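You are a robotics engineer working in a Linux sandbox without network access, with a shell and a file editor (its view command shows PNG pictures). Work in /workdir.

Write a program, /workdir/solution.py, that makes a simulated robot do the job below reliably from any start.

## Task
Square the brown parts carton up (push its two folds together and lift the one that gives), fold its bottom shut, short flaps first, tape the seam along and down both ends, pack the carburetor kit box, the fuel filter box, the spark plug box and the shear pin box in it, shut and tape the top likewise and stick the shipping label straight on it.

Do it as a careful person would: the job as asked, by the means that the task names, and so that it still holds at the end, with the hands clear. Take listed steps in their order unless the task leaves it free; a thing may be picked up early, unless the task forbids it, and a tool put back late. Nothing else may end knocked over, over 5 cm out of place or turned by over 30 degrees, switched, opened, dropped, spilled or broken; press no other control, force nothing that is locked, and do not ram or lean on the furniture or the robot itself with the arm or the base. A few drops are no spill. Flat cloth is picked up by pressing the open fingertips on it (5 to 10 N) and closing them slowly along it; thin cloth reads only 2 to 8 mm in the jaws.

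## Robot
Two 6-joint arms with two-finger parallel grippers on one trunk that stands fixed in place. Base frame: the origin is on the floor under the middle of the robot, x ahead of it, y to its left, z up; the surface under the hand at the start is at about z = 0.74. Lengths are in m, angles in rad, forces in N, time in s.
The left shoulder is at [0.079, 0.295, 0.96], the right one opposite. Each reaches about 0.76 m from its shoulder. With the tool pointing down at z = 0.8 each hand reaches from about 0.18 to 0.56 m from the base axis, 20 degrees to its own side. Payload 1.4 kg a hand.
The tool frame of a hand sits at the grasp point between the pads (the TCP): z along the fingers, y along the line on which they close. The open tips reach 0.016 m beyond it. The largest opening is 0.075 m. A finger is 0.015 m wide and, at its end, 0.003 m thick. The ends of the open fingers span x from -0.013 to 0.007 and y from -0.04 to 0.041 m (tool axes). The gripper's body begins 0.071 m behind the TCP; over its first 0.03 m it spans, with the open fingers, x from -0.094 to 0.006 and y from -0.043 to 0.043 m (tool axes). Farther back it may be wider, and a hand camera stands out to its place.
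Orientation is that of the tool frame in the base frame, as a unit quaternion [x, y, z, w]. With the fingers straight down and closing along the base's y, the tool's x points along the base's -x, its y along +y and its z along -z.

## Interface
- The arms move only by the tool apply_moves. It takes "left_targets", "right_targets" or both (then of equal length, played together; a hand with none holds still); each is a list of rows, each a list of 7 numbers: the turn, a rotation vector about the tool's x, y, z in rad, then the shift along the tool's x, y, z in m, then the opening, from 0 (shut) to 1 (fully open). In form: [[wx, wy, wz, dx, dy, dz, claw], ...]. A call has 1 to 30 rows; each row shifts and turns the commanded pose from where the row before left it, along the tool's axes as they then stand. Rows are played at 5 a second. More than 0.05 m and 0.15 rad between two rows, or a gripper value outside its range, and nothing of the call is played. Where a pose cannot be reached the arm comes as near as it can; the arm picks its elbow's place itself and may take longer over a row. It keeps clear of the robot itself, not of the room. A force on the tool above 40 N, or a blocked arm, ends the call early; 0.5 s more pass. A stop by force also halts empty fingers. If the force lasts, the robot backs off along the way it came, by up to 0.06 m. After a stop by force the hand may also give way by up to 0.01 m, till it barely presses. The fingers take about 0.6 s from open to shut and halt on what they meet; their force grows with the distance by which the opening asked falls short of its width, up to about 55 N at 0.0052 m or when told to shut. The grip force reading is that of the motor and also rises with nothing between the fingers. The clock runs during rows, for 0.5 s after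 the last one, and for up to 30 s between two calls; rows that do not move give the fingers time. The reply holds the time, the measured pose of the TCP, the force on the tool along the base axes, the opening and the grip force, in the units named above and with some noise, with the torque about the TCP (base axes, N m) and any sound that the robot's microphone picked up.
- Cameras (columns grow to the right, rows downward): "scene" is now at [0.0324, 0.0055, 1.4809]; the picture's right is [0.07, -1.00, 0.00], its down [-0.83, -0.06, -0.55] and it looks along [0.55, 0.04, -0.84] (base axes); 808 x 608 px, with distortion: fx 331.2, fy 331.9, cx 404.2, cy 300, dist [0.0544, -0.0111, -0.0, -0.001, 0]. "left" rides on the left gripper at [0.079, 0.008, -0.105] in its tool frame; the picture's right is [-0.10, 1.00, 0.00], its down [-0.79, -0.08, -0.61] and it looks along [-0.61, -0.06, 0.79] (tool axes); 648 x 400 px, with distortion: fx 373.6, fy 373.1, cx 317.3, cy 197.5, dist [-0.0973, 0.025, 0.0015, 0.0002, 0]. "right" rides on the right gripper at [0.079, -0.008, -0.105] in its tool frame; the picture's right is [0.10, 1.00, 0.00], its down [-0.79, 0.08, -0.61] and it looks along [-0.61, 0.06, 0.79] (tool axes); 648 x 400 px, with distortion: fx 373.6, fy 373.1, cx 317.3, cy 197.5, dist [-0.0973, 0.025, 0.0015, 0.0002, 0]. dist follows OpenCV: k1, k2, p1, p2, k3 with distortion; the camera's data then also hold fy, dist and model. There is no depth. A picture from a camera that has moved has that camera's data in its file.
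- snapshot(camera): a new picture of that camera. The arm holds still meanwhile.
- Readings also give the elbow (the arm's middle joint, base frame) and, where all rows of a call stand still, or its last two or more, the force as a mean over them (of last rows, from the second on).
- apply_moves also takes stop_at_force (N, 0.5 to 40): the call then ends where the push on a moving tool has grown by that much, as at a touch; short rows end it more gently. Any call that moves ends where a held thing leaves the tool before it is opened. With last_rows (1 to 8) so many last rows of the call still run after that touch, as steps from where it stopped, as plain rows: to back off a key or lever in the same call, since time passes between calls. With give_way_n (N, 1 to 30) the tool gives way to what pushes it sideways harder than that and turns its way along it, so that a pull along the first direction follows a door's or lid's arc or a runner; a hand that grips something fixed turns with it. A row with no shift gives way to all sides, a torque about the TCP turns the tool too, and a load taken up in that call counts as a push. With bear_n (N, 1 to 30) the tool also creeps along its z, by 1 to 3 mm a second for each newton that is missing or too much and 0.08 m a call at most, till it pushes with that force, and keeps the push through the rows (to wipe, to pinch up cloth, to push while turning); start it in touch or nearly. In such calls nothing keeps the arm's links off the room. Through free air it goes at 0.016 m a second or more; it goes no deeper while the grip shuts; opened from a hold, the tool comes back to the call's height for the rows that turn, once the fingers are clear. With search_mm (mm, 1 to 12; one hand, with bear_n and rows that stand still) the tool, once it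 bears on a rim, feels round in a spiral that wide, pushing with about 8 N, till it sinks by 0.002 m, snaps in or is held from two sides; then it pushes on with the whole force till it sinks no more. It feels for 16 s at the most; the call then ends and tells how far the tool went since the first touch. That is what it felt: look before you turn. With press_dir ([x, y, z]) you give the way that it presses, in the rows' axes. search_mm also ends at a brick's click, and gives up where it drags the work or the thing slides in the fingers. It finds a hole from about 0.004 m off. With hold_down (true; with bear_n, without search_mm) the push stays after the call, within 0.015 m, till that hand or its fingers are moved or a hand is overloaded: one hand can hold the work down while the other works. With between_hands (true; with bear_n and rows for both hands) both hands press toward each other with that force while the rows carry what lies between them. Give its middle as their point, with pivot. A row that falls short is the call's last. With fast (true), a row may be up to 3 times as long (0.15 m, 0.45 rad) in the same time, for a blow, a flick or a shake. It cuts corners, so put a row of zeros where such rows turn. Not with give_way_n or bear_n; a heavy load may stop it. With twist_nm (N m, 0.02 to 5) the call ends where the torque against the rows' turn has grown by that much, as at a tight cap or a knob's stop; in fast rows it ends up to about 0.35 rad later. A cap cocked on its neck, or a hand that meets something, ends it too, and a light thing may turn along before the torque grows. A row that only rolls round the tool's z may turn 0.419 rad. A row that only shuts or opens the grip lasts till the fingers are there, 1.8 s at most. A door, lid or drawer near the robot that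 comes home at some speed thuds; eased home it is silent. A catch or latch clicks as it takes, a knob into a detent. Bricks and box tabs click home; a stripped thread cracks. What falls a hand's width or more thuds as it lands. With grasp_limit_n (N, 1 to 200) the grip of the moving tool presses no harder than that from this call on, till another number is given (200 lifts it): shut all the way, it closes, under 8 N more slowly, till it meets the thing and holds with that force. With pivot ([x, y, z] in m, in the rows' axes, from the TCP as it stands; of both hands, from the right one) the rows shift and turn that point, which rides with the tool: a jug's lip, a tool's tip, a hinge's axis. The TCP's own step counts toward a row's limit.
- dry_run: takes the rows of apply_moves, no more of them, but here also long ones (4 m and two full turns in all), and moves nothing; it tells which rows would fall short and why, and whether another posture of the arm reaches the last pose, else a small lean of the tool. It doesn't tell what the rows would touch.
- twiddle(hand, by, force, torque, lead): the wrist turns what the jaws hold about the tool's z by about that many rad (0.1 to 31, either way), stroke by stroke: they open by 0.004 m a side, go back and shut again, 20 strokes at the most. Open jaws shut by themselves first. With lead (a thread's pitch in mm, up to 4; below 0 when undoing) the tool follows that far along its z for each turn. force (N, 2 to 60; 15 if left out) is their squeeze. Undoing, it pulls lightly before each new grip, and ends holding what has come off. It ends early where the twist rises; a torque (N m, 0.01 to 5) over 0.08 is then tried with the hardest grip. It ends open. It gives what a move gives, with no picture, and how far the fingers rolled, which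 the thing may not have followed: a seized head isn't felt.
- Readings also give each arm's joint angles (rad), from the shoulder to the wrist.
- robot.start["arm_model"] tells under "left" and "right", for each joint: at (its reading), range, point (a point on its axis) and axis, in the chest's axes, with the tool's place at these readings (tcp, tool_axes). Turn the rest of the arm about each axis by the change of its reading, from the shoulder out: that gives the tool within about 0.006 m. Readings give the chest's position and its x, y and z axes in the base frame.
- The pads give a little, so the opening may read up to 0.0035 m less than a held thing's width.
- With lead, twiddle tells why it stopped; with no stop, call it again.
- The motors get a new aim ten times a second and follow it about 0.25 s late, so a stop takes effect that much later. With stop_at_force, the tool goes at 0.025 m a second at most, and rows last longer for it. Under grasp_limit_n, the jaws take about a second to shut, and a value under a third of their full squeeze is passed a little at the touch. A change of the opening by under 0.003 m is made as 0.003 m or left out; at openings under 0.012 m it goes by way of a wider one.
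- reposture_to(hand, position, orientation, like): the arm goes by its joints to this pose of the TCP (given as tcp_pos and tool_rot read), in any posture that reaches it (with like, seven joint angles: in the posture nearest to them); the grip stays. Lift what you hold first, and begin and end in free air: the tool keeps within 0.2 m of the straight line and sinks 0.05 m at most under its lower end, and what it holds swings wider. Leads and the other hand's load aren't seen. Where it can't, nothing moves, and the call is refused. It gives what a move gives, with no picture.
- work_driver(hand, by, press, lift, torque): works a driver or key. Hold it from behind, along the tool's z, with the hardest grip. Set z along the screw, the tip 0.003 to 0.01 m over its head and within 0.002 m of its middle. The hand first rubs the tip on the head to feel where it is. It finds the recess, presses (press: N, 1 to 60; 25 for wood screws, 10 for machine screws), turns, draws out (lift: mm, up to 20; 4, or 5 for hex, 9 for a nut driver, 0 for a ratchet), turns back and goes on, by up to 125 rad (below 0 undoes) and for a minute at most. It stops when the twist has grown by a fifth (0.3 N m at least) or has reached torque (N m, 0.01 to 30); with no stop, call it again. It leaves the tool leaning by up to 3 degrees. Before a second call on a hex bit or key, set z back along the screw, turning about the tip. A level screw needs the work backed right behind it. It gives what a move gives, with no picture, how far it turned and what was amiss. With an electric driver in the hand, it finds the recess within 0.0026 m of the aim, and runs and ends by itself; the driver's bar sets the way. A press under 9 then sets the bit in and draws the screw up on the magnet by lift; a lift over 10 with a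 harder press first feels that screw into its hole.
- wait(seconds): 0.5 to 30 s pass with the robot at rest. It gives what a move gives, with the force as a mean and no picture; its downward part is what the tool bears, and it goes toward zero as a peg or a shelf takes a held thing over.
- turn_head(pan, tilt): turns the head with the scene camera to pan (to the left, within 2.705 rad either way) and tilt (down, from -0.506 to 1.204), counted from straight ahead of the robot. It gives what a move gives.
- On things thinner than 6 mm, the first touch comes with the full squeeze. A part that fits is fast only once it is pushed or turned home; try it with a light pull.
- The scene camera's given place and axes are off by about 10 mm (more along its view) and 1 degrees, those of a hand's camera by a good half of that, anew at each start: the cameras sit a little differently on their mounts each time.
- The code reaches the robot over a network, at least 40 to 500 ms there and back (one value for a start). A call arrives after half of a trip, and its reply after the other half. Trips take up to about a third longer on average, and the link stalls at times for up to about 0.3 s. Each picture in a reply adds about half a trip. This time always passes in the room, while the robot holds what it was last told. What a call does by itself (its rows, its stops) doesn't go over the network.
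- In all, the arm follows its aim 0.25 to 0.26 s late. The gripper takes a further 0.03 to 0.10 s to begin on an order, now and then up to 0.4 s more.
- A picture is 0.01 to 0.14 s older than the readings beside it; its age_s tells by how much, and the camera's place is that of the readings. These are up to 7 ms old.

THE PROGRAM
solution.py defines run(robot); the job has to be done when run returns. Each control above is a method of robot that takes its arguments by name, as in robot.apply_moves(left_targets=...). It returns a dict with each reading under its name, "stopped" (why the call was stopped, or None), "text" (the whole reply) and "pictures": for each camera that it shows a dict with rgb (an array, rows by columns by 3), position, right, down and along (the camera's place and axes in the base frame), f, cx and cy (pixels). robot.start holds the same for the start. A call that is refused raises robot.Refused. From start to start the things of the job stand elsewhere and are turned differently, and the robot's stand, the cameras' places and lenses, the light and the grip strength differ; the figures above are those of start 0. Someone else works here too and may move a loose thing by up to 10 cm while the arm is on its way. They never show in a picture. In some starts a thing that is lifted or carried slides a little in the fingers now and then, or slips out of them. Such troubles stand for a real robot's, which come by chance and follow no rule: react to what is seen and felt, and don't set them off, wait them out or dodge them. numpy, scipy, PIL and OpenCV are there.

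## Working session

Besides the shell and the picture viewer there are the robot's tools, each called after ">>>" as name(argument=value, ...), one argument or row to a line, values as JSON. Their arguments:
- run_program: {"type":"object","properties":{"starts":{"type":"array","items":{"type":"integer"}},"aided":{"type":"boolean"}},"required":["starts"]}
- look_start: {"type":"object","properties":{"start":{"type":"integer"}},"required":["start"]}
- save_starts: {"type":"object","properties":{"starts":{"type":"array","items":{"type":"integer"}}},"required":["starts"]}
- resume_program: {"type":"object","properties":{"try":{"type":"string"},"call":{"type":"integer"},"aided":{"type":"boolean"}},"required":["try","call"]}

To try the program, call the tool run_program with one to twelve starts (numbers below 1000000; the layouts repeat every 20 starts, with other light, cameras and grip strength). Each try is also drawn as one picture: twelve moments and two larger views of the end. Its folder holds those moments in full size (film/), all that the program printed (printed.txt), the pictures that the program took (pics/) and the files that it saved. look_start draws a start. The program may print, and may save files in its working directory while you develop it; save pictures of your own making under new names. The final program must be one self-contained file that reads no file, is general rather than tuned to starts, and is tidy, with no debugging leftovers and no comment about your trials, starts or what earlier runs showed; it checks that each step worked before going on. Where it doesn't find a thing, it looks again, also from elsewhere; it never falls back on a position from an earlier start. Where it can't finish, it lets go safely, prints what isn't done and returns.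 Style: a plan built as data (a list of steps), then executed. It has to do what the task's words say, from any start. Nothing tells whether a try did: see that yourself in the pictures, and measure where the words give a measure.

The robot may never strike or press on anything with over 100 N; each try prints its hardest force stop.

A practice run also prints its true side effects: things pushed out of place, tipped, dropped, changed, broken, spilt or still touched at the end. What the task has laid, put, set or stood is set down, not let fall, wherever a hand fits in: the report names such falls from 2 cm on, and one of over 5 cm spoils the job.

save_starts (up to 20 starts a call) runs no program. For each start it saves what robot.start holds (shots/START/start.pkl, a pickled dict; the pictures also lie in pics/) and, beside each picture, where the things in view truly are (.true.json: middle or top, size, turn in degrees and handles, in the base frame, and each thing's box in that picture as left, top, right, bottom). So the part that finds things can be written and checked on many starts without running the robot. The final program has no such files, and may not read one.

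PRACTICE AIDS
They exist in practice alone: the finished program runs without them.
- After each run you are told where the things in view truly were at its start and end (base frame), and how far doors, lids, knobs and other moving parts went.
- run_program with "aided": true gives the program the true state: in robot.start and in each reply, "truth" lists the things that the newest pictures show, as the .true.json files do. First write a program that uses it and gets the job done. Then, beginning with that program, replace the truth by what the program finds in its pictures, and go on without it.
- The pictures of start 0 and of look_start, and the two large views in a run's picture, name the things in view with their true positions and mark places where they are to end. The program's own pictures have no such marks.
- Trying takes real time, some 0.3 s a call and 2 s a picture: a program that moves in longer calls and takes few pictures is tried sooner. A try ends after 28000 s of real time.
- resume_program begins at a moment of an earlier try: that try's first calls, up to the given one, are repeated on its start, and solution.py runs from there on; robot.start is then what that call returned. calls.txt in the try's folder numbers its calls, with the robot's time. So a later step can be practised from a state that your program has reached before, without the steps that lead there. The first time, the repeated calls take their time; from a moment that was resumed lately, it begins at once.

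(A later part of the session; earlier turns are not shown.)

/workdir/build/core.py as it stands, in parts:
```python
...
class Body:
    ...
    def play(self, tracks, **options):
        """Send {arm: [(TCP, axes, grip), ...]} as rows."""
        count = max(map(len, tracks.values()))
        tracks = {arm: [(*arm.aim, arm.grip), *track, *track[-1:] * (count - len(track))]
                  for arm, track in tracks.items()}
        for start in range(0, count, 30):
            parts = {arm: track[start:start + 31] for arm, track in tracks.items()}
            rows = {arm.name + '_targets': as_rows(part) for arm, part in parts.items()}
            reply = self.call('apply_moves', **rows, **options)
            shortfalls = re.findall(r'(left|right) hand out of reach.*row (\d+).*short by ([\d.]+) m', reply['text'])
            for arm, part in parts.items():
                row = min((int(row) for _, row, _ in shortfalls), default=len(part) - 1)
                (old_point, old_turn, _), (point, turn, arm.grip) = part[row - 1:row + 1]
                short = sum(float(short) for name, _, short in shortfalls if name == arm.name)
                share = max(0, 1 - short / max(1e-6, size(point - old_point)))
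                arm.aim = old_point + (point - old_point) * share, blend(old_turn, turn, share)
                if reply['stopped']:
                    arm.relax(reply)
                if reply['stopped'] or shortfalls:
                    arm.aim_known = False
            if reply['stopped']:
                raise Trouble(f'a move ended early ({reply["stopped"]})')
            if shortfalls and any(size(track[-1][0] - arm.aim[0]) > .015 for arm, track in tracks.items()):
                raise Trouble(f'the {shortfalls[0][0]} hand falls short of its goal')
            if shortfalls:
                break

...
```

```bash
cd /workdir; cat src/50_things.py
```

```text
# ---------------------------------------------------------------------------------------------
# The things, and how to find them
# ---------------------------------------------------------------------------------------------

# Colours after balancing on the grey table: least and greatest hue, and the saturation at an edge.
BROWN = (22, 40, .22)
RED = (-18, 14, .33)
PALE_RED = (-25, 14, .16)
GUN_COLOURS = (-18, 40, .52)
PALE_GUN_COLOURS = (-18, 39, .37)


def table_pixels(view, leeway, blocks=()):
    """The colours that a picture shows on the table beside these blocks, and that are about grey for its camera."""
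    spots = np.array([(x, y, TABLE) for x in np.arange(.25, .62, .01) for y in np.arange(-.6, .5, .01)])
    u, v = view.pixels(spots).round().astype(int).T
    seen = (u >= 0) & (u < view.rgb.shape[1]) & (v >= 0) & (v < view.rgb.shape[0])
    colours = view.rgb[v[seen], u[seen]][~hidden(view, blocks)[v[seen], u[seen]]] + 1.
    neutral = colours / view.cast
    return colours[np.ptp(neutral, axis=1) < leeway * neutral.max(1)]


def table_colour(view):
    colours = table_pixels(view, .2)
    return np.median(colours, axis=0) if len(colours) > 20 else view.cast * 115


def colour_cast(views, blocks=()):
    """How a camera shows grey."""
    colours = np.concatenate([table_pixels(view, .3, blocks) for view in views])
    return np.median(colours / colours.mean(1, keepdims=True), axis=0)


def balanced(view):
    """Hue, saturation and brightness without the grain, such that the table is grey and of brightness 1."""
    if view.hsv is None:
        smooth = cv2.bilateralFilter(view.rgb.astype(np.float32) + 1, 5, 16, 2)
        view.hsv = cv2.cvtColor(smooth / table_colour(view).astype(np.float32), cv2.COLOR_RGB2HSV)
    return view.hsv


def outline(view, points):
    return cv2.convexHull(view.pixels(points).astype(np.float32))[:, 0]


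def covered(view, blocks):
    mask = np.zeros(view.rgb.shape[:2], np.uint8)
    for block in blocks:
        cv2.fillConvexPoly(mask, outline(view, block.corners()).round().astype(np.int32), 1)
    return mask > 0


def hidden(view, blocks=()):
    """The pixels that the robot or these blocks may cover."""
    mask = np.zeros(view.rgb.shape[:2], np.uint8)
    depths = (view.robot[:, :3] - view.place) @ view.axes[:, 2]
    for pixel, radius, depth in zip(view.pixels(view.robot[:, :3]), view.robot[:, 3], depths):
        if depth > .03:
            slant = math.hypot(1, size(view.slopes(pixel)) / 2)
            shown = (radius + .003) * slant / depth * view.focus[0]
            cv2.circle(mask, pixel.astype(int).tolist(), int(shown + 2), 1, -1)
    return (mask > 0) | covered(view, [*blocks, *([] if view.side else [BASE_PLATE])])


def hue_depth(hue, low, high):
    return ((high - low) / 2 - np.abs(nearest(hue, (low + high) / 2) - (low + high) / 2)) / 3


def tinted(view, colour):
    """For each pixel, from 1 where it has this colour to -1 where it has not."""
    low, high, edge = colour
    hue, saturation, brightness = cv2.split(balanced(view))
    depths = (saturation - edge) / .12, hue_depth(hue, low, high), (brightness - .2) / .05
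    return np.minimum.reduce(depths).clip(-1, 1)


def tinted_in_glare(view, low, high, chroma):
    """Like `tinted`, but by hue and chroma in linear light, which the white of a glare leaves as they are."""
    hue, saturation, brightness = cv2.split(cv2.cvtColor(cv2.cvtColor(balanced(view), cv2.COLOR_HSV2RGB) ** 2.2,
                                                         cv2.COLOR_RGB2HSV))
    return np.minimum(4 * saturation * brightness / chroma - 2.4, hue_depth(hue, low, high)).clip(-1, 1)


def without_lettering(view, evidence):
    return cv2.morphologyEx(evidence, cv2.MORPH_CLOSE, np.ones((21, 21) if view.side else (7, 7)))


def without_holes(evidence):
    solid = cv2.morphologyEx((evidence > 0).astype(np.uint8), cv2.MORPH_CLOSE, np.ones((5, 5), np.uint8))
    return np.where(binary_erosion(binary_fill_holes(solid), iterations=2), np.float32(1), evidence)


def patches(evidence, least=25):
    """The pixels of each connected patch, largest first."""
    mask = cv2.morphologyEx((evidence > 0).astype(np.uint8), cv2.MORPH_CLOSE, np.ones((3, 3), np.uint8))
    _, labels, stats, _ = cv2.connectedComponentsWithStats(mask)
    order = [n for n in np.argsort(-stats[:, cv2.CC_STAT_AREA]) if n and stats[n, cv2.CC_STAT_AREA] >= least]
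    return [np.argwhere(labels == n)[:, ::-1] for n in order[:12]]


def within_reach(point):
    return -.15 < point[0] < .8 and abs(point[1]) < .8


class Fit:
    """Lays the outline of a shape over the evidence in a picture.

    A shape is a function from numbers to solids, each given by its corners. `cover` tells how well
    the pixels within the outline agree, `spill` how much of its border is of the same colour, and
    `seen` how much of it is in view.
    """

    def __init__(self, view, evidence, shape, starts, steps, unknown):
        self.view, self.shape = view, shape
        pixels = view.pixels(np.concatenate([solid for start in starts for solid in shape(start)]))
        pad = 8 + .15 * np.ptp(pixels, axis=0).max()
        self.corner = np.floor(pixels.min(0) - pad).clip(-500, 1000)
        self.extent = np.ceil(pixels.max(0) + pad - self.corner).clip(1, 900).astype(int)
        self.zoom = float(np.clip(300 / self.extent.max(), .5, 4))
        self.known, self.evidence = self.cut(~unknown), self.cut(np.where(unknown, 0, evidence))
        self.values = self.refine(np.array(max(starts, key=self.score), float), steps)
        inside = self.draw(self.values) > 127
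        border = (cv2.dilate(inside.astype(np.uint8), np.ones((17, 17), np.uint8)) > 0) & ~cv2.dilate(
            inside.astype(np.uint8), np.ones((7, 7), np.uint8)).astype(bool)
        self.seen = self.known[inside].sum() / max(1, inside.sum())
        self.cover = (self.evidence[inside] > 0).sum() / max(1, self.known[inside].sum())
        self.spill = (self.evidence[border] > 0).sum() / max(1, self.known[border].sum())
        self.quality = self.cover - self.spill if self.seen > .3 else 0

    def cut(self, picture):
        return cv2.warpAffine(picture.astype(np.float32), np.c_[np.eye(2), -self.corner] * self.zoom,
                              (self.extent * self.zoom).astype(int).tolist())

    def polygon(self, solid):
        return (((outline(self.view, solid) - self.corner) * self.zoom).clip(-5000, 5000) * 16).astype(np.int32)

    def draw(self, values):
        mask = np.zeros(self.evidence.shape, np.uint8)
        for solid in self.shape(values):
            cv2.fillConvexPoly(mask, self.polygon(solid), 255, cv2.LINE_AA, 4)
        return mask

    def score(self, values):
        return float(np.vdot(self.draw(values).astype(np.float32), self.evidence)) / 255

    def refine(self, values, steps):
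        for scale in (1, .3):
            simplex = values + np.r_[[np.zeros(len(steps))], np.diag(steps) * scale]
            values = minimize(lambda tried: -self.score(tried), values, method='Nelder-Mead', options=dict(
                initial_simplex=simplex, maxfev=50 * len(steps), xatol=1, fatol=.3)).x
        return values


class CartonFit(Fit):
    """A fit of faces that are each of even brightness; later faces cover earlier ones.

    The numbers are x, y, bearing, shear and the flaps' angles. The last five leave their
    expected values only for good evidence.
    """

    def __init__(self, view, evidence, shape, starts, steps, unknown):
        self.expected, self.shade = starts[0][3:], None
        super().__init__(view, evidence, shape, starts, steps, unknown)

    def score(self, values):
        if self.shade is None:
            self.shade = self.cut(np.log(balanced(self.view)[..., 2] + .3))
        faces = np.zeros(self.evidence.shape, np.uint8)
        for n, face in enumerate(self.shape(values), 1):
            cv2.fillConvexPoly(faces, self.polygon(face), n, cv2.LINE_8, 4)
        counted = (faces > 0) & (self.known > .9)
        labels, shade = faces[counted], self.shade[counted]
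        means = np.bincount(labels, shade) / np.bincount(labels).clip(1)
        uneven = np.minimum(np.abs(shade - means[labels]) * 1.5, .6).sum()
        surprise = 25 * np.log1p(((values[3:] - self.expected) / 8) ** 2).sum() + 10 * abs(values[3])
        return float(self.evidence[counted].sum() - uneven - surprise * self.zoom ** 2)

    def refine(self, values, steps):
        values = np.r_[super().refine(values, steps)[:4], values[4:]]
        for k in range(4, len(values)):
            values = max((np.r_[values[:k], angle, values[k + 1:]] for angle in range(-40, 100, 8)), key=self.score)
        return super().refine(values, steps)


def thickest(patch):
    """The pixel that lies deepest inside a patch."""
    corner = patch.min(0) - 1
    mask = np.zeros(np.ptp(patch, axis=0) + 3, np.uint8)
    mask[tuple((patch - corner).T)] = 1
    return corner + np.unravel_index(cv2.distanceTransform(mask, cv2.DIST_L2, 5).argmax(), mask.shape)


def search(view, evidence, shape, height, bearings, unknown, centre=lambda patch: patch.mean(0), least=.65):
    """Fit a shape of x, y and bearing to each patch that may be it; returns the best fit or None."""
    fits = []
    for patch in patches(np.where(unknown, 0, evidence)):
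        middle = view.on_level(centre(patch), height)[0]
        starts = [vec(*middle[:2], bearing) for bearing in bearings]
        expected = cv2.contourArea(outline(view, np.concatenate(shape(starts[0]))))
        if within_reach(middle) and .12 < len(patch) / max(expected, 1) < 2.5:
            fits.append(Fit(view, evidence, shape, starts, (.008, .008, 8), unknown))
    best = max(fits, key=lambda fit: fit.quality * min(1, fit.seen + .3), default=None)
    return best if best and best.quality > least else None


@dataclass(eq=False)
class Box:
    name: str
    measures: tuple
    colour: tuple
    top: tuple      # the hues and the chroma of its top in linear light
    place: np.ndarray = None
    bearing: float = 0.
    packed: bool = False

    def block(self, values=None):
        x, y, bearing = (*self.place[:2], self.bearing) if values is None else values
        return upright((x, y), bearing, *self.measures)

    def shape(self, values):
        return [self.block(values).corners()]

    def tint(self, view):
        return np.maximum(tinted(view, self.colour), tinted_in_glare(view, *self.top))

    def evidence(self, view):
        return without_lettering(view, self.tint(view))

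    def find(self, view, blocks=()):
        carton = not view.side and binary_opening(tinted(view, BROWN) > 0, iterations=5)
        fit = search(view, self.evidence(view), self.shape, TABLE + self.measures[2] * .7, range(0, 180, 15),
                     hidden(view, blocks) | carton)
        if fit:
            self.place, self.bearing = at_height(fit.values, TABLE), fit.values[2]
        return fit

    def refine(self, view):
        """Fit it again, near where it is thought to be; a small part of it in view will do."""
        starts = [(*self.place[:2], self.bearing)]
        fit = Fit(view, self.evidence(view), self.shape, starts, (.008, .008, 5), hidden(view))
        self.place, self.bearing = at_height(fit.values, TABLE), fit.values[2]
        return fit if fit.seen > .1 and fit.cover - fit.spill > .45 else None


@dataclass(eq=False)
class Gun:
    """The tape gun. Its own axes: x from the handle's middle to the roller, z up as it lies."""
    place: np.ndarray = None
    bearing: float = 0.
    name = 'tape gun'
    HEIGHT = TABLE + .029
    ROLL = vec(.1244, .024, 0)
    ROLLER = vec(.231, -.032, 0)
    BALANCE, WEIGHT = vec(.11, .01, 0), 4.5
    HANDLE = Block(NOTHING, np.eye(3), vec(.06, .011, .015)).corners()
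    REEL = ROLL + [level(angle) * .054 + Z * z for angle in range(0, 360, 20) for z in (-.025, .025)]
    HUB = ROLL + [level(angle) * .038 + Z * .026 for angle in range(0, 360, 20)]
    LOOSE_TAPE = np.array([(x, y, z) for x, y in ((.15, .05), (.243, -.032), (.231, -.044)) for z in (-.024, .024)])

    def point(self, own):
        return self.place + spin(Z, self.bearing) @ own

    @property
    def middle(self):
        return self.point(self.ROLL)

    def block(self):
        return upright(self.point(vec(.093, .017, 0)), self.bearing, .307, .125, .06)

    @staticmethod
    def evidence(view):
        return tinted(view, GUN_COLOURS)

    def shape(self, values, solids=(HANDLE, REEL)):
        """Its solids, given the x and y of its roll and its bearing."""
        return [at_height(values, self.HEIGHT) + (solid - self.ROLL) @ spin(Z, values[2]).T for solid in solids]

    def adopt(self, fit):
        self.bearing = nearest(fit.values[2], -50)
        self.place = at_height(fit.values, self.HEIGHT) - spin(Z, self.bearing) @ self.ROLL
        return fit

    def find(self, view, blocks=()):
        fit = search(view, self.evidence(view), self.shape, self.HEIGHT, range(0, 360, 4), hidden(view, blocks),
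                     thickest, .7)
        return self.adopt(fit) if fit and fit.seen > .6 else None

    def refine(self, view):
        """Fit it again from close by, where glare spares only the red of its handle and hub."""
        starts = [vec(*self.middle[:2] + shift, self.bearing) for shift in product((0, -.02, .02), repeat=2)]
        return self.adopt(Fit(view, tinted(view, PALE_RED), partial(self.shape, solids=(self.HANDLE, self.HUB)),
                              starts, (.008, .008, 4), hidden(view)))


@dataclass(eq=False)
class Label:
    """The label, lying level. The bearing points away from the end that overhangs its feeder."""
    place: np.ndarray = None
    bearing: float = 0.
    height: float = TABLE + .075
    laid: bool = False
    name = 'shipping label'
    LENGTH, WIDTH = .114, .076

    def block(self, values=None):
        x, y, bearing = (*self.place[:2], self.bearing) if values is None else values
        return upright((x, y), bearing, self.LENGTH, self.WIDTH, 0, self.height)

    def shape(self, values):
        return [self.block(values).corners()]

    def feeder(self):
        return upright(self.place + level(self.bearing) * .026, self.bearing, .125, .125, .075)

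    @staticmethod
    def evidence(view):
        _, saturation, brightness = cv2.split(balanced(view))
        white = np.minimum((brightness - 1.35) / .25, (.25 - saturation) / .05).clip(-1, 1)
        return without_holes(white) if view.side else without_lettering(view, white)

    def find(self, view, blocks=()):
        far = self.place is not None and ~covered(view, [self.block().grown(.12)])
        fit = search(view, self.evidence(view), self.shape, self.height, range(0, 180, 15), hidden(view, blocks) | far)
        if fit:
            self.place = at_height(fit.values, self.height)
            self.bearing = nearest(fit.values[2], heading(self.place) / 2, 180)
        return fit

    def refine(self, view, by_size=False):
        """Fit it again, near where it is thought to be. From close by, its size can also tell its height."""
        ray = unit(at_height(self.place, self.height) - view.place) * by_size
        fit = Fit(view, self.evidence(view), lambda values: [self.block(values[:3]).corners() + ray * values[3]],
                  [(*self.place[:2], self.bearing, 0)], (.008, .008, 5, .02), hidden(view))
        self.place, self.bearing = at_height(fit.values, self.height) + ray * fit.values[3], fit.values[2]
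        self.height = self.place[2]
        return fit


@dataclass(eq=False)
class FlatCarton:
    """The folded carton. The bearing points from its bottom flaps to its top flaps."""
    place: np.ndarray = None
    bearing: float = 0.
    name = 'flat carton'

    def block(self, values=None):
        x, y, bearing = (*self.place[:2], self.bearing) if values is None else values
        return upright((x, y), bearing, .256, .361, .009)

    @property
    def middle(self):
        return self.place

    def point(self, ahead, left, up):
        return self.place + spin(Z, self.bearing) @ vec(ahead, left, up)

    def way_to(self, spot):
        return size(spot.place - self.place) + abs(spot.bearing - self.bearing) / 500

    def toward(self, spot, share):
        """Part way to a spot. It turns late, when it is clear of its old neighbours."""
        return FlatCarton(self.place + (spot.place - self.place) * share,
                          self.bearing + (spot.bearing - self.bearing) * share ** 2)

    @staticmethod
    def evidence(view):
        return cv2.morphologyEx(np.minimum(tinted(view, BROWN), -Gun.evidence(view)), cv2.MORPH_CLOSE, np.ones((5, 5)))

    def find(self, view, blocks=()):
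        fit = search(view, self.evidence(view), lambda values: [self.block(values).corners()], TABLE + .009,
                     range(-90, 90, 6), hidden(view, blocks))
        if fit:
            self.place, self.bearing = at_height(fit.values, TABLE), nearest(fit.values[2], 0, 180)
        return fit


@dataclass(eq=False)
class Carton:
    """The squared carton. The bearing runs along its seam, away from the robot.

    `flaps` are the angles of the near, far, left and right flap of the end that is being shut:
    0 is in line with the wall, 90 is shut. `quarters` counts the quarter turns from bottom up.
    """
    place: np.ndarray
    bearing: float
    flaps: np.ndarray
    quarters: int = 0
    shear: float = 0.
    name = 'carton'
    LENGTH, WIDTH, HEIGHT, FLAP, BOARD = .21, .15, .106, .075, .0037

    @property
    def along(self):
        return level(self.bearing)

    @property
    def across(self):
        return level(self.bearing + 90)

    @property
    def middle(self):
        return at_height(self.place, TABLE + (.129, .109, .0567)[self.quarters])

    def point(self, along, across, up):
        """A point, counted from the middle of the shut upper face."""
        return self.middle + self.along * along + self.across * across + Z * (self.HEIGHT / 2 + self.BOARD + up)

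    def block(self):
        if self.quarters == 1:
            return upright(self.place - self.along * .036, self.bearing, .19, .165, .22)
        height = self.point(0, 0, self.FLAP * max(0, *map(cos, self.flaps)))[2] - TABLE
        near, far, left, right = (self.FLAP * sin(max(0, -angle)) for angle in self.flaps)
        return upright(self.place + (self.along * (far - near) + self.across * (left - right)) / 2, self.bearing,
                       .22 + near + far, .16 + left + right, height)

    def faces(self, eye):
        """The floor, the walls and the flaps, in the order in which they cover each other."""
        length, width = X * (self.LENGTH + self.BOARD), level(90 + self.shear) * (self.WIDTH + self.BOARD)
        rim = np.array([length * along + width * across + Z * self.HEIGHT
                        for along, across in ((-1, -1), (-1, 1), (1, 1), (1, -1))]) / 2
        drop, walls, flaps = Z * (.181 if self.quarters == 0 else .109), [], []
        for k, angle in zip((0, 2, 1, 3), self.flaps):
            a, b = rim[k], rim[(k + 1) % 4]
            walls.append([a - drop, b - drop, b, a])
            slot, rise = unit(b - a) * .002, Z * self.BOARD * (sin(angle) / 2 - (k % 2 == 0))
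            a, b = a + slot + rise, b - slot + rise
            reach = (Z * cos(angle) + unit(np.cross(slot, Z)) * sin(angle)) * (self.FLAP + self.BOARD / 2 * sin(angle))
            flaps.append([a, b, b + reach, a + reach])
        axes = spin(Z, self.bearing) @ spin(Y, -90 * (self.quarters == 1))
        floor, walls, flaps = (self.middle + np.array(part) @ axes.T for part in ([rim - drop], walls, flaps))
        return [*floor, *(face for part in (walls, flaps)
                          for face in sorted(part, key=lambda face: -size(face[2:].mean(0) - eye)))]

    def find(self, view, blocks=(), clutter=False):
        def posed(values):
            return replace(self, place=at_height(values, TABLE), bearing=values[2],
                           shear=values[3] * (self.quarters != 1), flaps=values[4:] if len(values) > 4 else self.flaps)

        evidence, unknown = without_holes(tinted(view, BROWN)), hidden(view, blocks) | clutter
        places = [view.on_level(patch.mean(0), self.point(0, 0, -.04)[2])[0]
                  for patch in patches(np.where(unknown, 0, evidence), 3000)]
        places = [self.place] + [place for place in places if size((place - self.place)[:2]) < .16]
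        count = 4 if self.quarters == 1 else 8
        starts = [np.r_[place[:2], self.bearing + turn, 0, self.flaps][:count]
                  for place in places for turn in (-15, 0, 15)]
        fit = CartonFit(view, evidence, lambda values: posed(values).faces(view.place), starts,
                        (.008, .008, 5, 5, 10, 10, 10, 10)[:count], unknown)
        vars(self).update(vars(posed(fit.values)))
        return fit

    def shows_near_flap(self, view):
        """Whether the near flap covers its part of the mouth. The outline hardly tells."""
        part = Block(self.point(-.073, 0, -.004), spin(Z, self.bearing), vec(.022, .06, 0))
        return (tinted(view, BROWN)[covered(view, [part])] > 0).mean() > .8

    def shows_tape(self, view, alongs, z):
        """Whether the centre line is more colourful than the card beside it, at each of these places."""
        spots = np.array([at_height(self.place + self.along * along, z) for along in alongs])
        saturation = cv2.blur(balanced(view)[..., 1], (3, 3))
        on, left, right = (saturation[tuple(view.pixels(spots + self.across * aside).round().astype(int).T[::-1])]
                           for aside in (0, .05, -.05))
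        note('tape', (on - np.maximum(left, right)) / 10)  #DEV
        return on > np.maximum(left, right) + .15


def find_leaflet(marks):
    """The leaning board with the instructions, as the plane that holds the most marks."""
    marks = marks[(marks[:, 2] > TABLE + .02) & (marks[:, 2] < TABLE + .3) & (marks[:, 0] < .9)]
    best = []
    for bearing in range(-70, 71):
        axes = spin(Z, bearing) @ spin(Y, 27)
        depths = marks @ axes[:, 0]
        for depth in np.arange(.1, .5, .004) - TABLE * sin(27) + .25:
            on = np.abs(depths - depth) < .005
            if on.sum() > len(best):
                best, found = marks[on], (axes, depth)
    if len(best) < 20:
        return None
    axes, depth = found
    across = np.percentile(best @ axes[:, 1], (3, 97)).mean()
    middle = axes @ vec(depth, across, (TABLE + .133 - depth * axes[2, 0]) / axes[2, 2])
    return Block(middle, axes, vec(.004, .23, .155))


def find_table(view, blocks):
    """Lay the outline of the table top round the blocks, over the edges of the grey that the head sees."""
    step, depth, width, origin = .005, 150, 270, vec(.55, -.05, TABLE)
    _, saturation, brightness = cv2.split(balanced(view))
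    grey = np.minimum((.25 - saturation) / .1, (.55 - np.abs(np.log(brightness))) / .2).clip(0, 1)
    layers = np.dstack([np.log(view.rgb + 10.), grey]).astype(np.float32)
    layers[hidden(view, blocks) | binary_dilation(view.rgb.max(2) == 0, iterations=3)] = np.nan
    cells = np.arange(-200, 200) * step

    def best(bearing):
        middles = np.array([block.middle - origin for block in blocks]) @ spin(Z, bearing)
        spots = origin + cells[:, None, None] * level(bearing) + cells[:, None] * level(bearing + 90)
        pixels = view.pixels(spots).reshape(*spots.shape[:2], 2).astype(np.float32)
        above = cv2.remap(layers, pixels, None, cv2.INTER_LINEAR, borderValue=[np.nan] * 4)
        score = .6 * cv2.blur(np.nan_to_num(above[..., 3] - .5), (width, depth))
        for axis, half, side in ((0, depth // 2, (width, 1)), (1, width // 2, (1, depth))):
            contrast = np.minimum(np.linalg.norm(np.gradient(above[..., :3], axis=axis), axis=2) / .1, 1)
            for way in (-1, 1):
                edge = np.nan_to_num(contrast * np.roll(above[..., 3], 2 * way, axis))
                score += np.roll(cv2.blur(edge, side), -way * half, axis)
            score -= np.expand_dims(np.abs(cells[:, None] - middles[:, axis]).max(1) > half * step, 1 - axis)
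        peak = np.unravel_index(score.argmax(), score.shape)
        return score[peak], upright(spots[peak], bearing, depth * step, width * step, 0)

    return max(map(best, np.arange(-60, 61, 1.)), key=lambda pair: pair[0])[1]


def boxes():
    return [Box('carburetor kit box', (.100, .054, .034), (200, 245, .3), (210, 250, 1.5)),
            Box('fuel filter box', (.085, .042, .042), (90, 150, .24), (90, 175, .8)),
            Box('spark plug box', (.088, .050, .026), (41, 66, .4), (34, 56, 3)),
            Box('shear pin box', (.070, .045, .030), RED, (-18, 10, 2))]
```

```bash
cd /workdir; ls runs | awk -F_ '$1>=95' | wc -l; grep -H "right hand): the held thing left" runs/{09[5-9],1[01][0-9]}_*/printed.txt 2>/dev/null | sed 's/a move ended early//; s/the held thing.*//; s/printed.txt//' | cut -c1-150; echo; for f in runs/{09[5-9],1[01][0-9]}_*/printed.txt; do if grep -q "Not done\|FAIL" $f; then echo $f $(grep "Trying\|FAIL" $f | tail -1 | cut -c1-130); fi; done 2>/dev/null
```

```text
170
runs/117_start129/:Trying to take the tape gun for the bottom:  (stopped in row 8 (right hand): 
runs/119_start147/:Trying to put the tape gun back:  (stopped in row 8 (right hand): 
runs/119_start149/:Trying to lay the tape gun down:  (stopped in row 26 (right hand): 
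runs/119_start151/:Trying to put the tape gun back:  (stopped in row 6 (right hand): 

runs/113_start103/printed.txt Trying to raise a flap of the flat carton: the flat carton cannot be brought within reach.
runs/113_start104/printed.txt Trying to put the tape gun back: the tape gun has turned in the fingers.
runs/113_start107/printed.txt Trying to put the tape gun back: the tape gun has turned in the fingers.
runs/113_start110/printed.txt Trying to put the tape gun back: the tape gun has turned in the fingers.
runs/117_start124/printed.txt Trying to pack the carburetor kit box: the carburetor kit box is not where it was.
runs/119_start149/printed.txt Trying to put the tape gun back: the tape gun is not to be seen.
```

```bash
cd /workdir; ls runs/119_start149/pics | tail -40 | tr '\n' ' '; sed -n 640,675p runs/119_start149/calls.txt | tr '\n' ';'; cat dev/harness.py | head -170
```

```text
743_scene.json 743_scene.png 745_scene.json 745_scene.png 747_scene.json 747_scene.png 750_scene.json 750_scene.png 754_scene.json 754_scene.png 761_scene.json 761_scene.png 763_scene.json 763_scene.png 765_scene.json 765_scene.png 768_scene.json 768_scene.png 772_scene.json 772_scene.png 779_scene.json 779_scene.png 781_scene.json 781_scene.png 783_scene.json 783_scene.png 786_scene.json 786_scene.png 790_scene.json 790_scene.png 797_scene.json 797_scene.png 799_scene.json 799_scene.png 801_scene.json 801_scene.png 804_scene.json 804_scene.png 808_scene.json 808_scene.png 640 1064.0 s apply_moves;641 1065.0 s apply_moves;642 1065.8 s apply_moves;643 1067.8 s apply_moves;644 1069.4 s apply_moves;645 1070.8 s apply_moves;646 1072.2 s apply_moves;647 1077.2 s apply_moves;648 1078.8 s apply_moves;649 1080.6 s apply_moves;650 1083.0 s apply_moves;651 1085.4 s apply_moves;652 1088.0 s apply_moves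;653 1090.2 s apply_moves;654 1091.2 s apply_moves;655 1092.0 s apply_moves;656 1092.8 s apply_moves;657 1093.8 s apply_moves;658 1094.8 s apply_moves;659 1095.8 s apply_moves;660 1096.8 s apply_moves;661 1097.8 s apply_moves;662 1099.2 s apply_moves;663 1100.6 s apply_moves;664 1101.6 s apply_moves;665 1102.6 s apply_moves;666 1103.6 s apply_moves;667 1105.0 s apply_moves;668 1106.4 s apply_moves;669 1108.4 s apply_moves;670 1110.6 s apply_moves;671 1114.9 s apply_moves;672 1116.9 s apply_moves;673 1123.3 s apply_moves;674 1125.1 s apply_moves;675 1126.9 s apply_moves;"""dev runner: logs every call, saves views with truth, checkpoints before each step"""
import sys,os,pickle,time,traceback,glob,shutil
import numpy as np, cv2
np.set_printoptions(precision=3,suppress=True,linewidth=200)
sys.path.insert(0,'/workdir/build')
import core as C
I=lambda v:','.join(str(int(round(x))) for x in v)
class S: grain=0; n=0; truth={}; fresh={}; f=None; job=None; step=''; raw=[]; t=0
def log(*a): print(*a,file=S.f,flush=True)
def fmt(x):
    if isinstance(x,(tuple,list)): return '('+' '.join(map(fmt,x))+')'
    if isinstance(x,np.ndarray): return '['+(I(x.ravel()*1e3) if abs(x).max()<1.3 else ','.join(f'{v:.1f}' for v in x.ravel()))+']'
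    if isinstance(x,float): return f'{x*1e3:.0f}m' if abs(x)<1 else f'{x:.1f}'
    return str(x)
def note(*a): log('    '+' '.join(map(fmt,a)))
def cstr(T):
    out=[]
    for n,t in T.items():
        if n=='carton':
            c=np.array(t['centre'])
            if 'carton back wall' in T: c=(c+T['carton back wall']['centre'])/2
            out.append(f"C[{I(c*1e3)}]y{t['yaw']:.0f}t{t['tilt']}")
        elif 'now' in t and abs(t['now'])>1.5 and 'back wall' not in n and 'right wall' not in n: out.append(f"{''.join(w[0] for w in n.split()[1:])}{t['now']:.0f}")
    return ' '.join(sorted(out))
def take(r):
    if r.get('truth') is not None:
        S.fresh={t['name'].replace('brown parts ',''):t for t in r['truth']}; S.truth.update(S.fresh)
    S.t=r.get('t',S.t)
def true_carton(c,T=None):
    T=T or S.truth; f=np.array(T['carton']['centre']); m=(f+T['carton back wall']['centre'])/2
    c.place=C.at_height(m,.74)
    if c.quarters!=1: c.bearing=float(C.nearest(T['carton']['yaw'],-25,180))
    c.shear=T['carton left wall']['now']-90
    names=['right bottom','left bottom','front bottom','back bottom'] if c.quarters==0 else ['left top','right top','front top','back top']
    c.flaps=np.array([T[f'carton {n} flap']['now'] for n in names],float)
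    return c
S.true_carton=true_carton
def carton_error(c):
    try: t=true_carton(C.replace(c)); return 'err',(c.place-t.place)[:2],round(c.bearing-t.bearing),'true',I(t.flaps)
    except Exception: return '?'
S.carton_error=carton_error
def gun_pose(arm,hold):
    t=S.fresh.get('red tape gun')
    if not t: return None
    h=np.array(t['handles'][0]); d=np.array(t['centre'])-h; G=arm.turn()@hold.turn.T
    w=C.unit(G[:,2]-C.unit(d)*(G[:,2]@C.unit(d))); Gt=C.frame(w,d)@C.frame(C.Z,C.vec(.0937,.0177,0)).T
    return h+Gt@C.Gun.ROLLER,G
def gun_error(arm,hold):
    p=gun_pose(arm,hold); return p and (p[0]-arm.point(hold.own(C.Gun.ROLLER)))@p[1]
def true_roller(run):
    p=gun_pose(run.body.right,run.grip); c=true_carton(C.replace(run.carton))
    return p and (p[0]-c.point(0,0,0))@C.spin(C.Z,c.bearing)
S.gun_error,S.true_roller=gun_error,true_roller
def box_error(b):
    t=S.truth[b.name]; return (b.place-t['centre'])[:2],round(C.nearest(b.bearing-t['yaw'],0,180))
def box_in_hand(a,b):
    t=S.truth[b.name]; return (np.array(t['centre'])-a.point())@a.turn(),'tilt',t.get('tilt'),'z',t['centre'][2],'' if b.name in S.fresh else 'stale'
def packed(job):
    c=true_carton(C.replace(job.carton)); out=[]
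    for b in job.boxes:
        t=S.truth[b.name]
        if b.packed: out.append(f"{b.name[:2]} {I((np.array(t['centre'])-c.place)@C.spin(C.Z,c.bearing)*1e3-C.Z*(7.4+500*b.measures[2]))} y{C.nearest(t['yaw']-c.bearing,0,180):.0f} t{t.get('tilt')}"+('' if b.name in S.fresh else '?'))
    return '; '.join(out)
S.box_error,S.box_in_hand,S.packed=box_error,box_in_hand,packed
def label(job):
    t=S.truth['shipping label']; c=true_carton(C.replace(job.carton))
    return 'true',(np.array(t['centre'])-c.point(0,0,0))@C.spin(C.Z,c.bearing),round(C.nearest(t['yaw']+90-c.bearing,0,180)),t.get('tilt'),'' if 'shipping label' in S.fresh else 'stale'
S.label=label
def auto(robot):
    """the checkpoint that a resumed run starts from"""
    r=robot.start; start=os.getcwd().rsplit('_',1)[1]; best=None
    if 't' in r and r['t']<.01: return None
    for f in glob.glob(f'/workdir/runs/*_{start}/marks.txt'):
        for l in open(f):
            ck,*v=l.split(); v=np.array(v,float); d=abs(v[0]-r['t'])*.002+np.abs(v[1:]-np.r_[r['left_tcp_pos'],r['right_tcp_pos']]).sum()
            if best is None or d<=best[0]: best=d,os.path.dirname(f)+'/'+ck
    return best[1]
def gaps(body,a):
    j=S.job; b=a.balls(); out=[]
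    if j is None or any(x.place is None for x in (j.label,j.gun,*j.boxes)): return
    things={'leaflet':j.leaflet}
    if 'label' not in S.step or 'turn' in S.step: things.update(feeder=j.label.feeder(),label=j.label.block())
    if 'gun' not in S.step and 'tape' not in S.step: things['gun']=j.gun.block()
    if 'box' not in S.step: things.update({x.name[:4]:x.block() for x in j.boxes if not x.packed})
    g={n:x.gap(b) for n,x in things.items() if x is not None}
    g['body']=C.body_gap(C.arm_balls(a.side,C.solve_joints(a.side,*a.aim),a.opening))+.004; g['LR']=C.ball_gap(b,body.other(a).balls())
    out=[f'{n}{v*1e3:.0f}' for n,v in g.items() if v<.008]
    if out: log('    GAP',a.name[0],*out)
def patch():
    call,look=C.Body.call,C.Body.look
    def mycall(s,name,**kw):
        S.n+=1; r=call(s,name,**kw); take(r)
        if name=='snapshot':
            if S.grain:
                p=r['pictures'][kw['camera']]; g=np.random.default_rng(S.n); n=cv2.GaussianBlur(g.normal(size=p['rgb'].shape).astype(np.float32),(0,0),.6)
                p['rgb']=np.clip(p['rgb']*.8+n/n.std()*S.grain+g.normal(size=n.shape[:2]+(1,)),0,255).round().astype(np.uint8)
            return r
        arms=[a for a in s.arms if a.name+'_targets' in kw]
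        std=('t:','left_','right_','chest','head pan','left joints allow','right joints allow','stops so far','stopped in')
        extra=' / '.join(l for l in r['text'].split('\n') if not l.startswith(std))
        def aim(a):
            p,R=a.aim
            for row in kw[a.name+'_targets']: p,R=p+R@row[3:6],R@C.from_rotvec(row[:3])
            return p,R
        old={a:a.aim for a in arms}
        for a in arms: a.aim=aim(a)
        log(f'#{S.n}',*([name] if not arms else []),*[f"{a.name[0].upper()} {I(a.point()*1e3)} e{I((np.array(r[a.name+'_tcp_pos'])-a.aim[0])*1e3)} o{a.opening*1e3:.0f}" for a in arms],(r['stopped'] or '')[:90],extra[:160],'|',cstr(S.fresh))
        for a in arms: gaps(s,a)
        for a in arms: a.aim=old[a]
        return r
    def mylook(s,arm=None,*a,**k):
        v=look(s,arm,*a,**k); name=arm.name if arm else 'scene'; log(f'#{S.n} look {name} |',cstr(S.fresh))
        v.n=S.n; d=dict(v.__dict__); d['rgb']=cv2.imencode('.png',v.rgb)[1]
        pickle.dump(dict(view=d,truth=dict(S.fresh),all=dict(S.truth),step=S.step,errors=s.errors),open(f'v{S.n:03d}_{name}.pkl','wb'))
        return v
    C.Body.call,C.Body.look,C.note=mycall,mylook,note; C.DEV=S
def load_view(f):
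    d=pickle.load(open(f,'rb')); v=C.View.__new__(C.View); v.cast=np.ones(3); v.__dict__.update(d['view']); v.hsv=None; v.rgb=cv2.imdecode(v.rgb,1); v.truth=d['truth']; v.all=d['all']; v.step=d['step']; v.errors=d['errors']; return v
def trouble(e):
    log('TROUBLE',S.k,repr(e)[:230]); log('  @',' < '.join(f'{f.name}:{f.lineno}' for f in traceback.extract_tb(e.__traceback__)[::-1][:5]))
    try: S.job.body.look()
    except Exception: pass
    if S.strict: raise RuntimeError('stop at trouble')
S.trouble=trouble
def run(robot,resume=None,stop=None,plan=None,after=None,strict=False,first=None):
    """resume: checkpoint file; stop: index of the first step that is not run"""
    C.print=lambda *a:log('  print:',' '.join(a)[:120])
    S.f=open('log.txt','a'); patch(); take(robot.start); k=0; S.strict=strict
    if plan: C.PLAN=plan
    shutil.copy('/workdir/build/core.py','core_used.py')
    resume=resume or auto(robot)
    if resume:
        job,k,S.n,T=pickle.load(open(resume,'rb')); S.truth={**T,**S.truth}; job.body.robot=robot
        for n,x in vars(C.Job(job.body)).items(): vars(job).setdefault(n,x)
        for a in job.body.arms:
            for n,x in vars(C.Arm(a.name,a.side)).items(): vars(a).setdefault(n,x)
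            if isinstance(a.load,np.ndarray): a.load=C.TAPING_GRIP.load()
        if not hasattr(job.body,'casts'):
            import glob,os
            vs=[load_view(f) for f in sorted(glob.glob(os.path.dirname(resume)+'/v*.pkl'))[:20]]; job.body.casts={s:C.colour_cast([v for v in vs if v.side==s]) if any(v.side==s for v in vs) else np.ones(3) for s in (0,1,-1)}
        old=[a.point() for a in job.body.arms]
        if 'left_tcp_pos' in robot.start:
            for a in job.body.arms: a.read(robot.start)
        log('resumed',resume,S.n,[I((a.point()-p)*1e3) for a,p in zip(job.body.arms,old)],'|',cstr(S.fresh))
    else: job=C.Job(C.Body(robot))
    if first is not None: k=first
    S.job=job; t0=time.time(); end='done'; troubles=C.Counter(); fresh=True
    while True:
        if not fresh: r=job.body.call('wait',seconds=.5); print(f'ck{k:02d}_{S.n}.pkl',r['t'],*r['left_tcp_pos'],*r['right_tcp_pos'],file=open('marks.txt','a'))
        fresh=False; job.view=None; job.body.robot=None; pickle.dump((job,k,S.n,S.truth),open(f'ck{k:02d}_{S.n}.pkl','wb')); job.body.robot=robot
        if k==len(C.PLAN) or (stop is not None and k>=stop): break
        S.k=k; S.step=C.PLAN[k].what; log(f'== {k} {S.step} (call {S.n}, t {S.t:.0f})')
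        try: k=C.carry_out(job,k,troubles)
        except Exception as e:
            end=f'FAIL {k} {e!r}'; log(end); log('  @',' < '.join(f'{f.name}:{f.lineno}' for f in traceback.extract_tb(e.__traceback__)[::-1][:5])); break
        if k is None: end=f'FAIL {S.k}'; break
    try:
        if after and end=='done': after(job)
    except Exception as e: end=f'FAIL after: {e!r}'; log(end); log('  @',' < '.join(f'{f.name}:{f.lineno}' for f in traceback.extract_tb(e.__traceback__)[::-1][:5]))
    try: job.body.look(); job.body.call('turn_head',pan=2.6,tilt=-.5)
    except Exception: pass
    if job.carton and end=='done' and k>21:
        c=true_carton(C.replace(job.carton)); low=[n for n in (b.name for b in job.boxes) if S.truth[n]['centre'][2]-500e-3*S.truth[n]['size'][2]<.744]
        if low: end+=f' BUT ON TABLE {low}'
    log('END',end,f't {S.t:.0f} real {time.time()-t0:.0f}')
```

```bash
cd /workdir; cat dev/rawview.py; cat > /tmp/a.py <<'E'
import cv2,numpy as np
a=cv2.imread('runs/119_start149/pics/808_scene.png'); b=cv2.imread('runs/119_start149/film/04_950s.png')
print(a.shape,b.shape)
cv2.imwrite('pics/a.png',np.hstack([cv2.resize(a[170:350,500:720],None,fx=3,fy=3,interpolation=cv2.INTER_CUBIC),cv2.resize(b[230:410,540:780],None,fx=3,fy=3,interpolation=cv2.INTER_CUBIC)]))
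E
python3 /tmp/a.py; cat src/72_label.py
```

```text
"""Views from the pictures of an unaided run"""
import json,cv2,numpy as np
import harness as H
from core import *
def raw(path):
    d=json.load(open(path+'.json')); d['rgb']=cv2.imread(path+'.png')[...,::-1].copy(); v=View(d)
    if 'scene' not in path: v.side=1 if 'left' in path else -1
    return v
def degrade(v,gain=.7,sigma=1.7,seed=0):
    """darker and grainier than any start seen"""
    r=np.random.default_rng(seed); n=cv2.GaussianBlur(r.normal(size=v.rgb.shape).astype(np.float32),(0,0),.6); n/=n.std()
    v.rgb=np.clip(v.rgb*gain+n*sigma/1.41+r.normal(size=v.rgb.shape[:2]+(1,))*1.5,0,255).round().astype(np.uint8); v.hsv=None; return v
(608, 808, 3) (400, 640, 3)
# ---------------------------------------------------------------------------------------------
# The label
# ---------------------------------------------------------------------------------------------

LABEL_ASIDE = .031      # the label goes on the left half of the top, as the leaflet shows


@dataclass
class LabelGrip:
    """A pinch on the label's end: the hand's bearing against the label, and the fingertips' place."""
    skew: float
    depth: float = .014
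    aside: float = 0.
    droop: float = 14.

    def goal(self, place, bearing, pitch, gap=0.):
        """The label's pinched end, pitched down, has its centre line at this place."""
        axes = spin(Z, bearing) @ spin(Y, pitch)
        return Goal(place + axes[:, 1] * self.aside, axes @ tool(self.skew, 90, -90), gap / WIDEST)

    def shape(self, tip, turn):
        """The strips of the label, as it hangs from the fingers."""
        axes = turn @ tool(self.skew, 90, -90).T
        free, side = Label.LENGTH - self.depth, axes[:, 1] * Label.WIDTH / 2
        steps = [-self.depth * X, *(spin(Y, share * self.droop) @ X * free / 3 for share in (.6, 1, 1.15))]
        line = tip - axes[:, 1] * self.aside + np.r_[[steps[0], NOTHING], np.cumsum(steps[1:], 0)] @ axes.T
        return [np.array([a - side, a + side, b + side, b - side]) for a, b in zip(line, line[1:])]


def at_label(label, grip, tilt, along, up, gap=0.):
    """The hand with its fingertips so far in from the label's free edge, and so far above it."""
    tip = label.place + level(label.bearing) * (along - Label.LENGTH / 2) + Z * up
    return grip.goal(tip, label.bearing, 90 - tilt, gap)


def label_approach(job):
    """The bearing against the label and the tilt with which the right hand reaches its end best."""
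    blocks = [block.grown(-.008) for block in job.blocks(job.label)[:-1]]

    def merit(way):
        skew, tilt = way
        ease = min(job.body.right.comfort(at_label(job.label, LabelGrip(skew), tilt, along, up, .034), blocks)
                   for along, up in ((.02, 0), (-.01, 0), (.026, .1)))
        return min(ease, .2) - .003 * abs(skew) - .002 * abs(tilt - 50)

    return max(product((0, -10, -20, 10, 20), (32, 40, 50, 60, 70)), key=merit)


def pinch_label(job, skew, tilt):
    """Pinch the label's overhanging end by its faces; off its middle, if the robot's body is in the way."""
    body, label, right = job.body, job.label, job.body.right

    def hand(aside, along, up):
        return at_label(label, LabelGrip(skew, aside=aside), tilt, along, up, .034)

    def ease(goal):
        return min(.14, right.comfort(goal))

    def merit(way):
        return min(ease(hand(*way, up)) for up in (.04, .01)) - abs(way[0])

    job.travel(right, max((hand(-.02, *spot) for spot in ((-.03, .043), (-.015, .06), (-.005, .075))), key=ease))
    body.wait(.5)
    seen = replace(label)
    fit = seen.refine(body.look(right), by_size=True)
    note('label', skew, tilt, seen.place - label.place, seen.bearing - label.bearing, round(fit.quality * 100))  #DEV
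    if fit.quality < .8 or size(seen.place - label.place) > .035:
        raise Trouble('the label is not where it was')
    label.place = seen.place
    aside, first = max(product((0, .01, .02), (-.022, -.012, -.004, .003)), key=merit)
    note('label first', aside, first, merit((aside, first)))  #DEV
    if first > -.02:
        body.go(right, hand(aside, first, .07))
    inward = [along for along in (-.012, -.004, .003, .008, .012) if along > first]
    body.creep(right, hand(aside, first, .01), *[hand(aside, along, .002) for along in inward])
    body.look(right)  #DEV
    job.label_grip = LabelGrip(skew, aside=aside)
    try:
        body.set_grip(right, 0, grasp_limit_n=200)
    except Trouble:
        if right.opening > .004:        # else the label has only jerked the hand as it turned into the fingers' plane
            raise
    body.look(right)  #DEV


def take_label(job):
    """Peel the label off its feeder, unless it has left it already."""
    body, label, right = job.body, job.label, job.body.right
    if label.laid or (job.label_grip and replace(label).refine(body.look()).quality < .85):
        return
    job.find(label)
    skew, tilt = label_approach(job)
    pinch_label(job, skew, tilt)
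    lifted = partial(at_label, label, job.label_grip)
    body.go(right, *[lifted(tilt, *spot) for spot in ((.017, .02), (.018, .035), (.022, .06), (.022, .1))], step=.008)
    left_behind = replace(label, height=label.place[2]).refine(body.look(right))
    note('left behind', round(left_behind.quality * 100), DEV.label(job) if job.carton else '')  #DEV
    if left_behind.quality > .88:
        job.label_grip = None
        raise Trouble('the label is still on its feeder')
    body.go(right, right.ease(lifted(65, .02, .15)))


def return_label(job):
    """Lay a label that could not be stuck on back on its feeder."""
    body, right = job.body, job.body.right
    tilt = label_approach(job)[1]
    down = at_label(job.label, job.label_grip, tilt, .016, .003 + .026 * cos(tilt))
    job.travel(right, down.shifted(Z * .1))
    body.go(right, down, step=.008)
    body.release(right, .3)
    job.label_grip = None
    body.go(right, down.shifted(-down.turn[:, 2] * .045, grip=.3), step=.008)


def see_label_grip(job, glare):
    """How the label truly sits in the fingers. The pixels in `glare` are white without it."""
    right, view = job.body.right, job.body.look()
    fit = Fit(view, Label.evidence(view), lambda values: LabelGrip(*values).shape(right.point(), right.turn()),
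              [np.add(astuple(job.label_grip), (turn, 0, 0, 0)) for turn in (-12, 0, 12)],
              (4, .004, .004, 4), hidden(view) | glare)
    grip = LabelGrip(*fit.values)
    note('held', fit.values[[0, 3]], fit.values[1:3], round(fit.quality * 100), round(fit.seen * 100), DEV.label(job))  #DEV
    if fit.quality < .6 or not -.005 < grip.depth < .045 or abs(grip.aside) > .036:
        raise Trouble('the label is not in the fingers')
    job.label_grip = grip


def lay_label(job):
    """Lay the label's free end on the carton, pin it there, and draw the fingers from the other end."""
    body, carton = job.body, job.carton
    left, right = body.arms
    if job.label.laid:
        return

    def held(up, pitch, gap=0., back=0.):
        free = Label.LENGTH - job.label_grip.depth
        along = Label.LENGTH / 2 - math.sqrt(free ** 2 - min(up, .045) ** 2) - back
        return job.label_grip.goal(carton.point(along, LABEL_ASIDE, up - .003), carton.bearing, pitch, gap)

    glare = binary_dilation(Label.evidence(body.look()) > -.3, iterations=2)
    job.travel(right, held(.12, 15))
    body.reset_aim(right)
    for _ in range(2):
        body.go(right, held(.065, 8))
        body.wait(.5)
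        see_label_grip(job, glare)
    trim = body.creep(right, *[held(up, pitch) for up, pitch in ((.058, 12), (.05, 18), (.035, 24))])
    body.go(right, *[held(up, 24).shifted(at_height(trim, 0)) for up in (.025, .015, .007)], step=.006)
    body.look()  #DEV
    pin = Goal(carton.point(.035, LABEL_ASIDE, -.003), tool(carton.bearing - 80, 38), .35)
    job.travel(left, pin.shifted(Z * .05))
    body.go(left, pin.shifted(Z * .01), replace(pin, push=-6 * Z), step=.01)
    out = [held(up, 24, .01, back) for up, back in [(.011, 0)] * 3 + [(.012, .01), (.015, .025), (.02, .04)]]
    away = held(.06, 30, .01, .04).shifted(-carton.across * .06)
    job.label_grip, job.label.laid = None, True
    body.go(right, *out, step=.006)
    body.look(right)  #DEV
    body.go(right, away)
    body.go(left, pin, pin.shifted(Z * .04))
    job.park(right)
    note('laid', DEV.label(job))  #DEV


def press_label(job):
    """Press the label on, strip by strip, and check that it lies straight on the top."""
    body, carton, left = job.body, job.carton, job.body.left
    spots = [Goal(carton.point(along, LABEL_ASIDE, -.003), tool(carton.bearing - 10, 30), grip)
             for grip, way in ((.75, 1), (.25, -1)) for along in np.linspace(.046, -.046, 6) * way]
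    job.travel(left, spots[0].shifted(Z * .04))
    for spot in spots:
        body.go(left, spot.shifted(Z * .012), spot, *[replace(spot, push=-7 * Z)] * 3, spot, spot.shifted(Z * .015),
                step=.015)
    body.go(left, spots[-1].shifted(Z * .05))
    job.park()
    stuck = Label(carton.point(0, LABEL_ASIDE, 0), carton.bearing, carton.point(0, 0, -.003)[2])
    job.see_carton(blocks=[stuck.block().grown(.005)])
    fit = stuck.refine(job.view)
    along, across, _ = np.abs((stuck.place - carton.place) @ spin(Z, carton.bearing))
    note('stuck', float(along), float(across), float(stuck.bearing - carton.bearing), round(fit.quality * 100), DEV.label(job))  #DEV
    if fit.quality < .7 or along > .045 or across > .043 or abs(stuck.bearing - carton.bearing) > 8:
        raise Trouble('the label does not lie straight on the top')

Traceback (most recent call last):
  File "/tmp/a.py", line 4, in <module>
    cv2.imwrite('pics/a.png',np.hstack([cv2.resize(a[170:350,500:720],None,fx=3,fy=3,interpolation=cv2.INTER_CUBIC),cv2.resize(b[230:410,540:780],None,fx=3,fy=3,interpolation=cv2.INTER_CUBIC)]))
                             ~~~~~~~~~^^^^^^^^^^^^^^^^^^^^^^^^^^^^^^^^^^^^^^^^^^^^^^^^^^^^^^^^^^^^^^^^^^^^^^^^^^^^^^^^^^^^^^^^^^^^^^^^^^^^^^^^^^^^^^^^^^^^^^^^^^^^^^^^^^^^^^^^^^^^^^^^^^^^^^^^^^^
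ValueError: all the input array dimensions except for the concatenation axis must match exactly, but along dimension 0, the array at index 0 has size 540 and the array at index 1 has size 510
```

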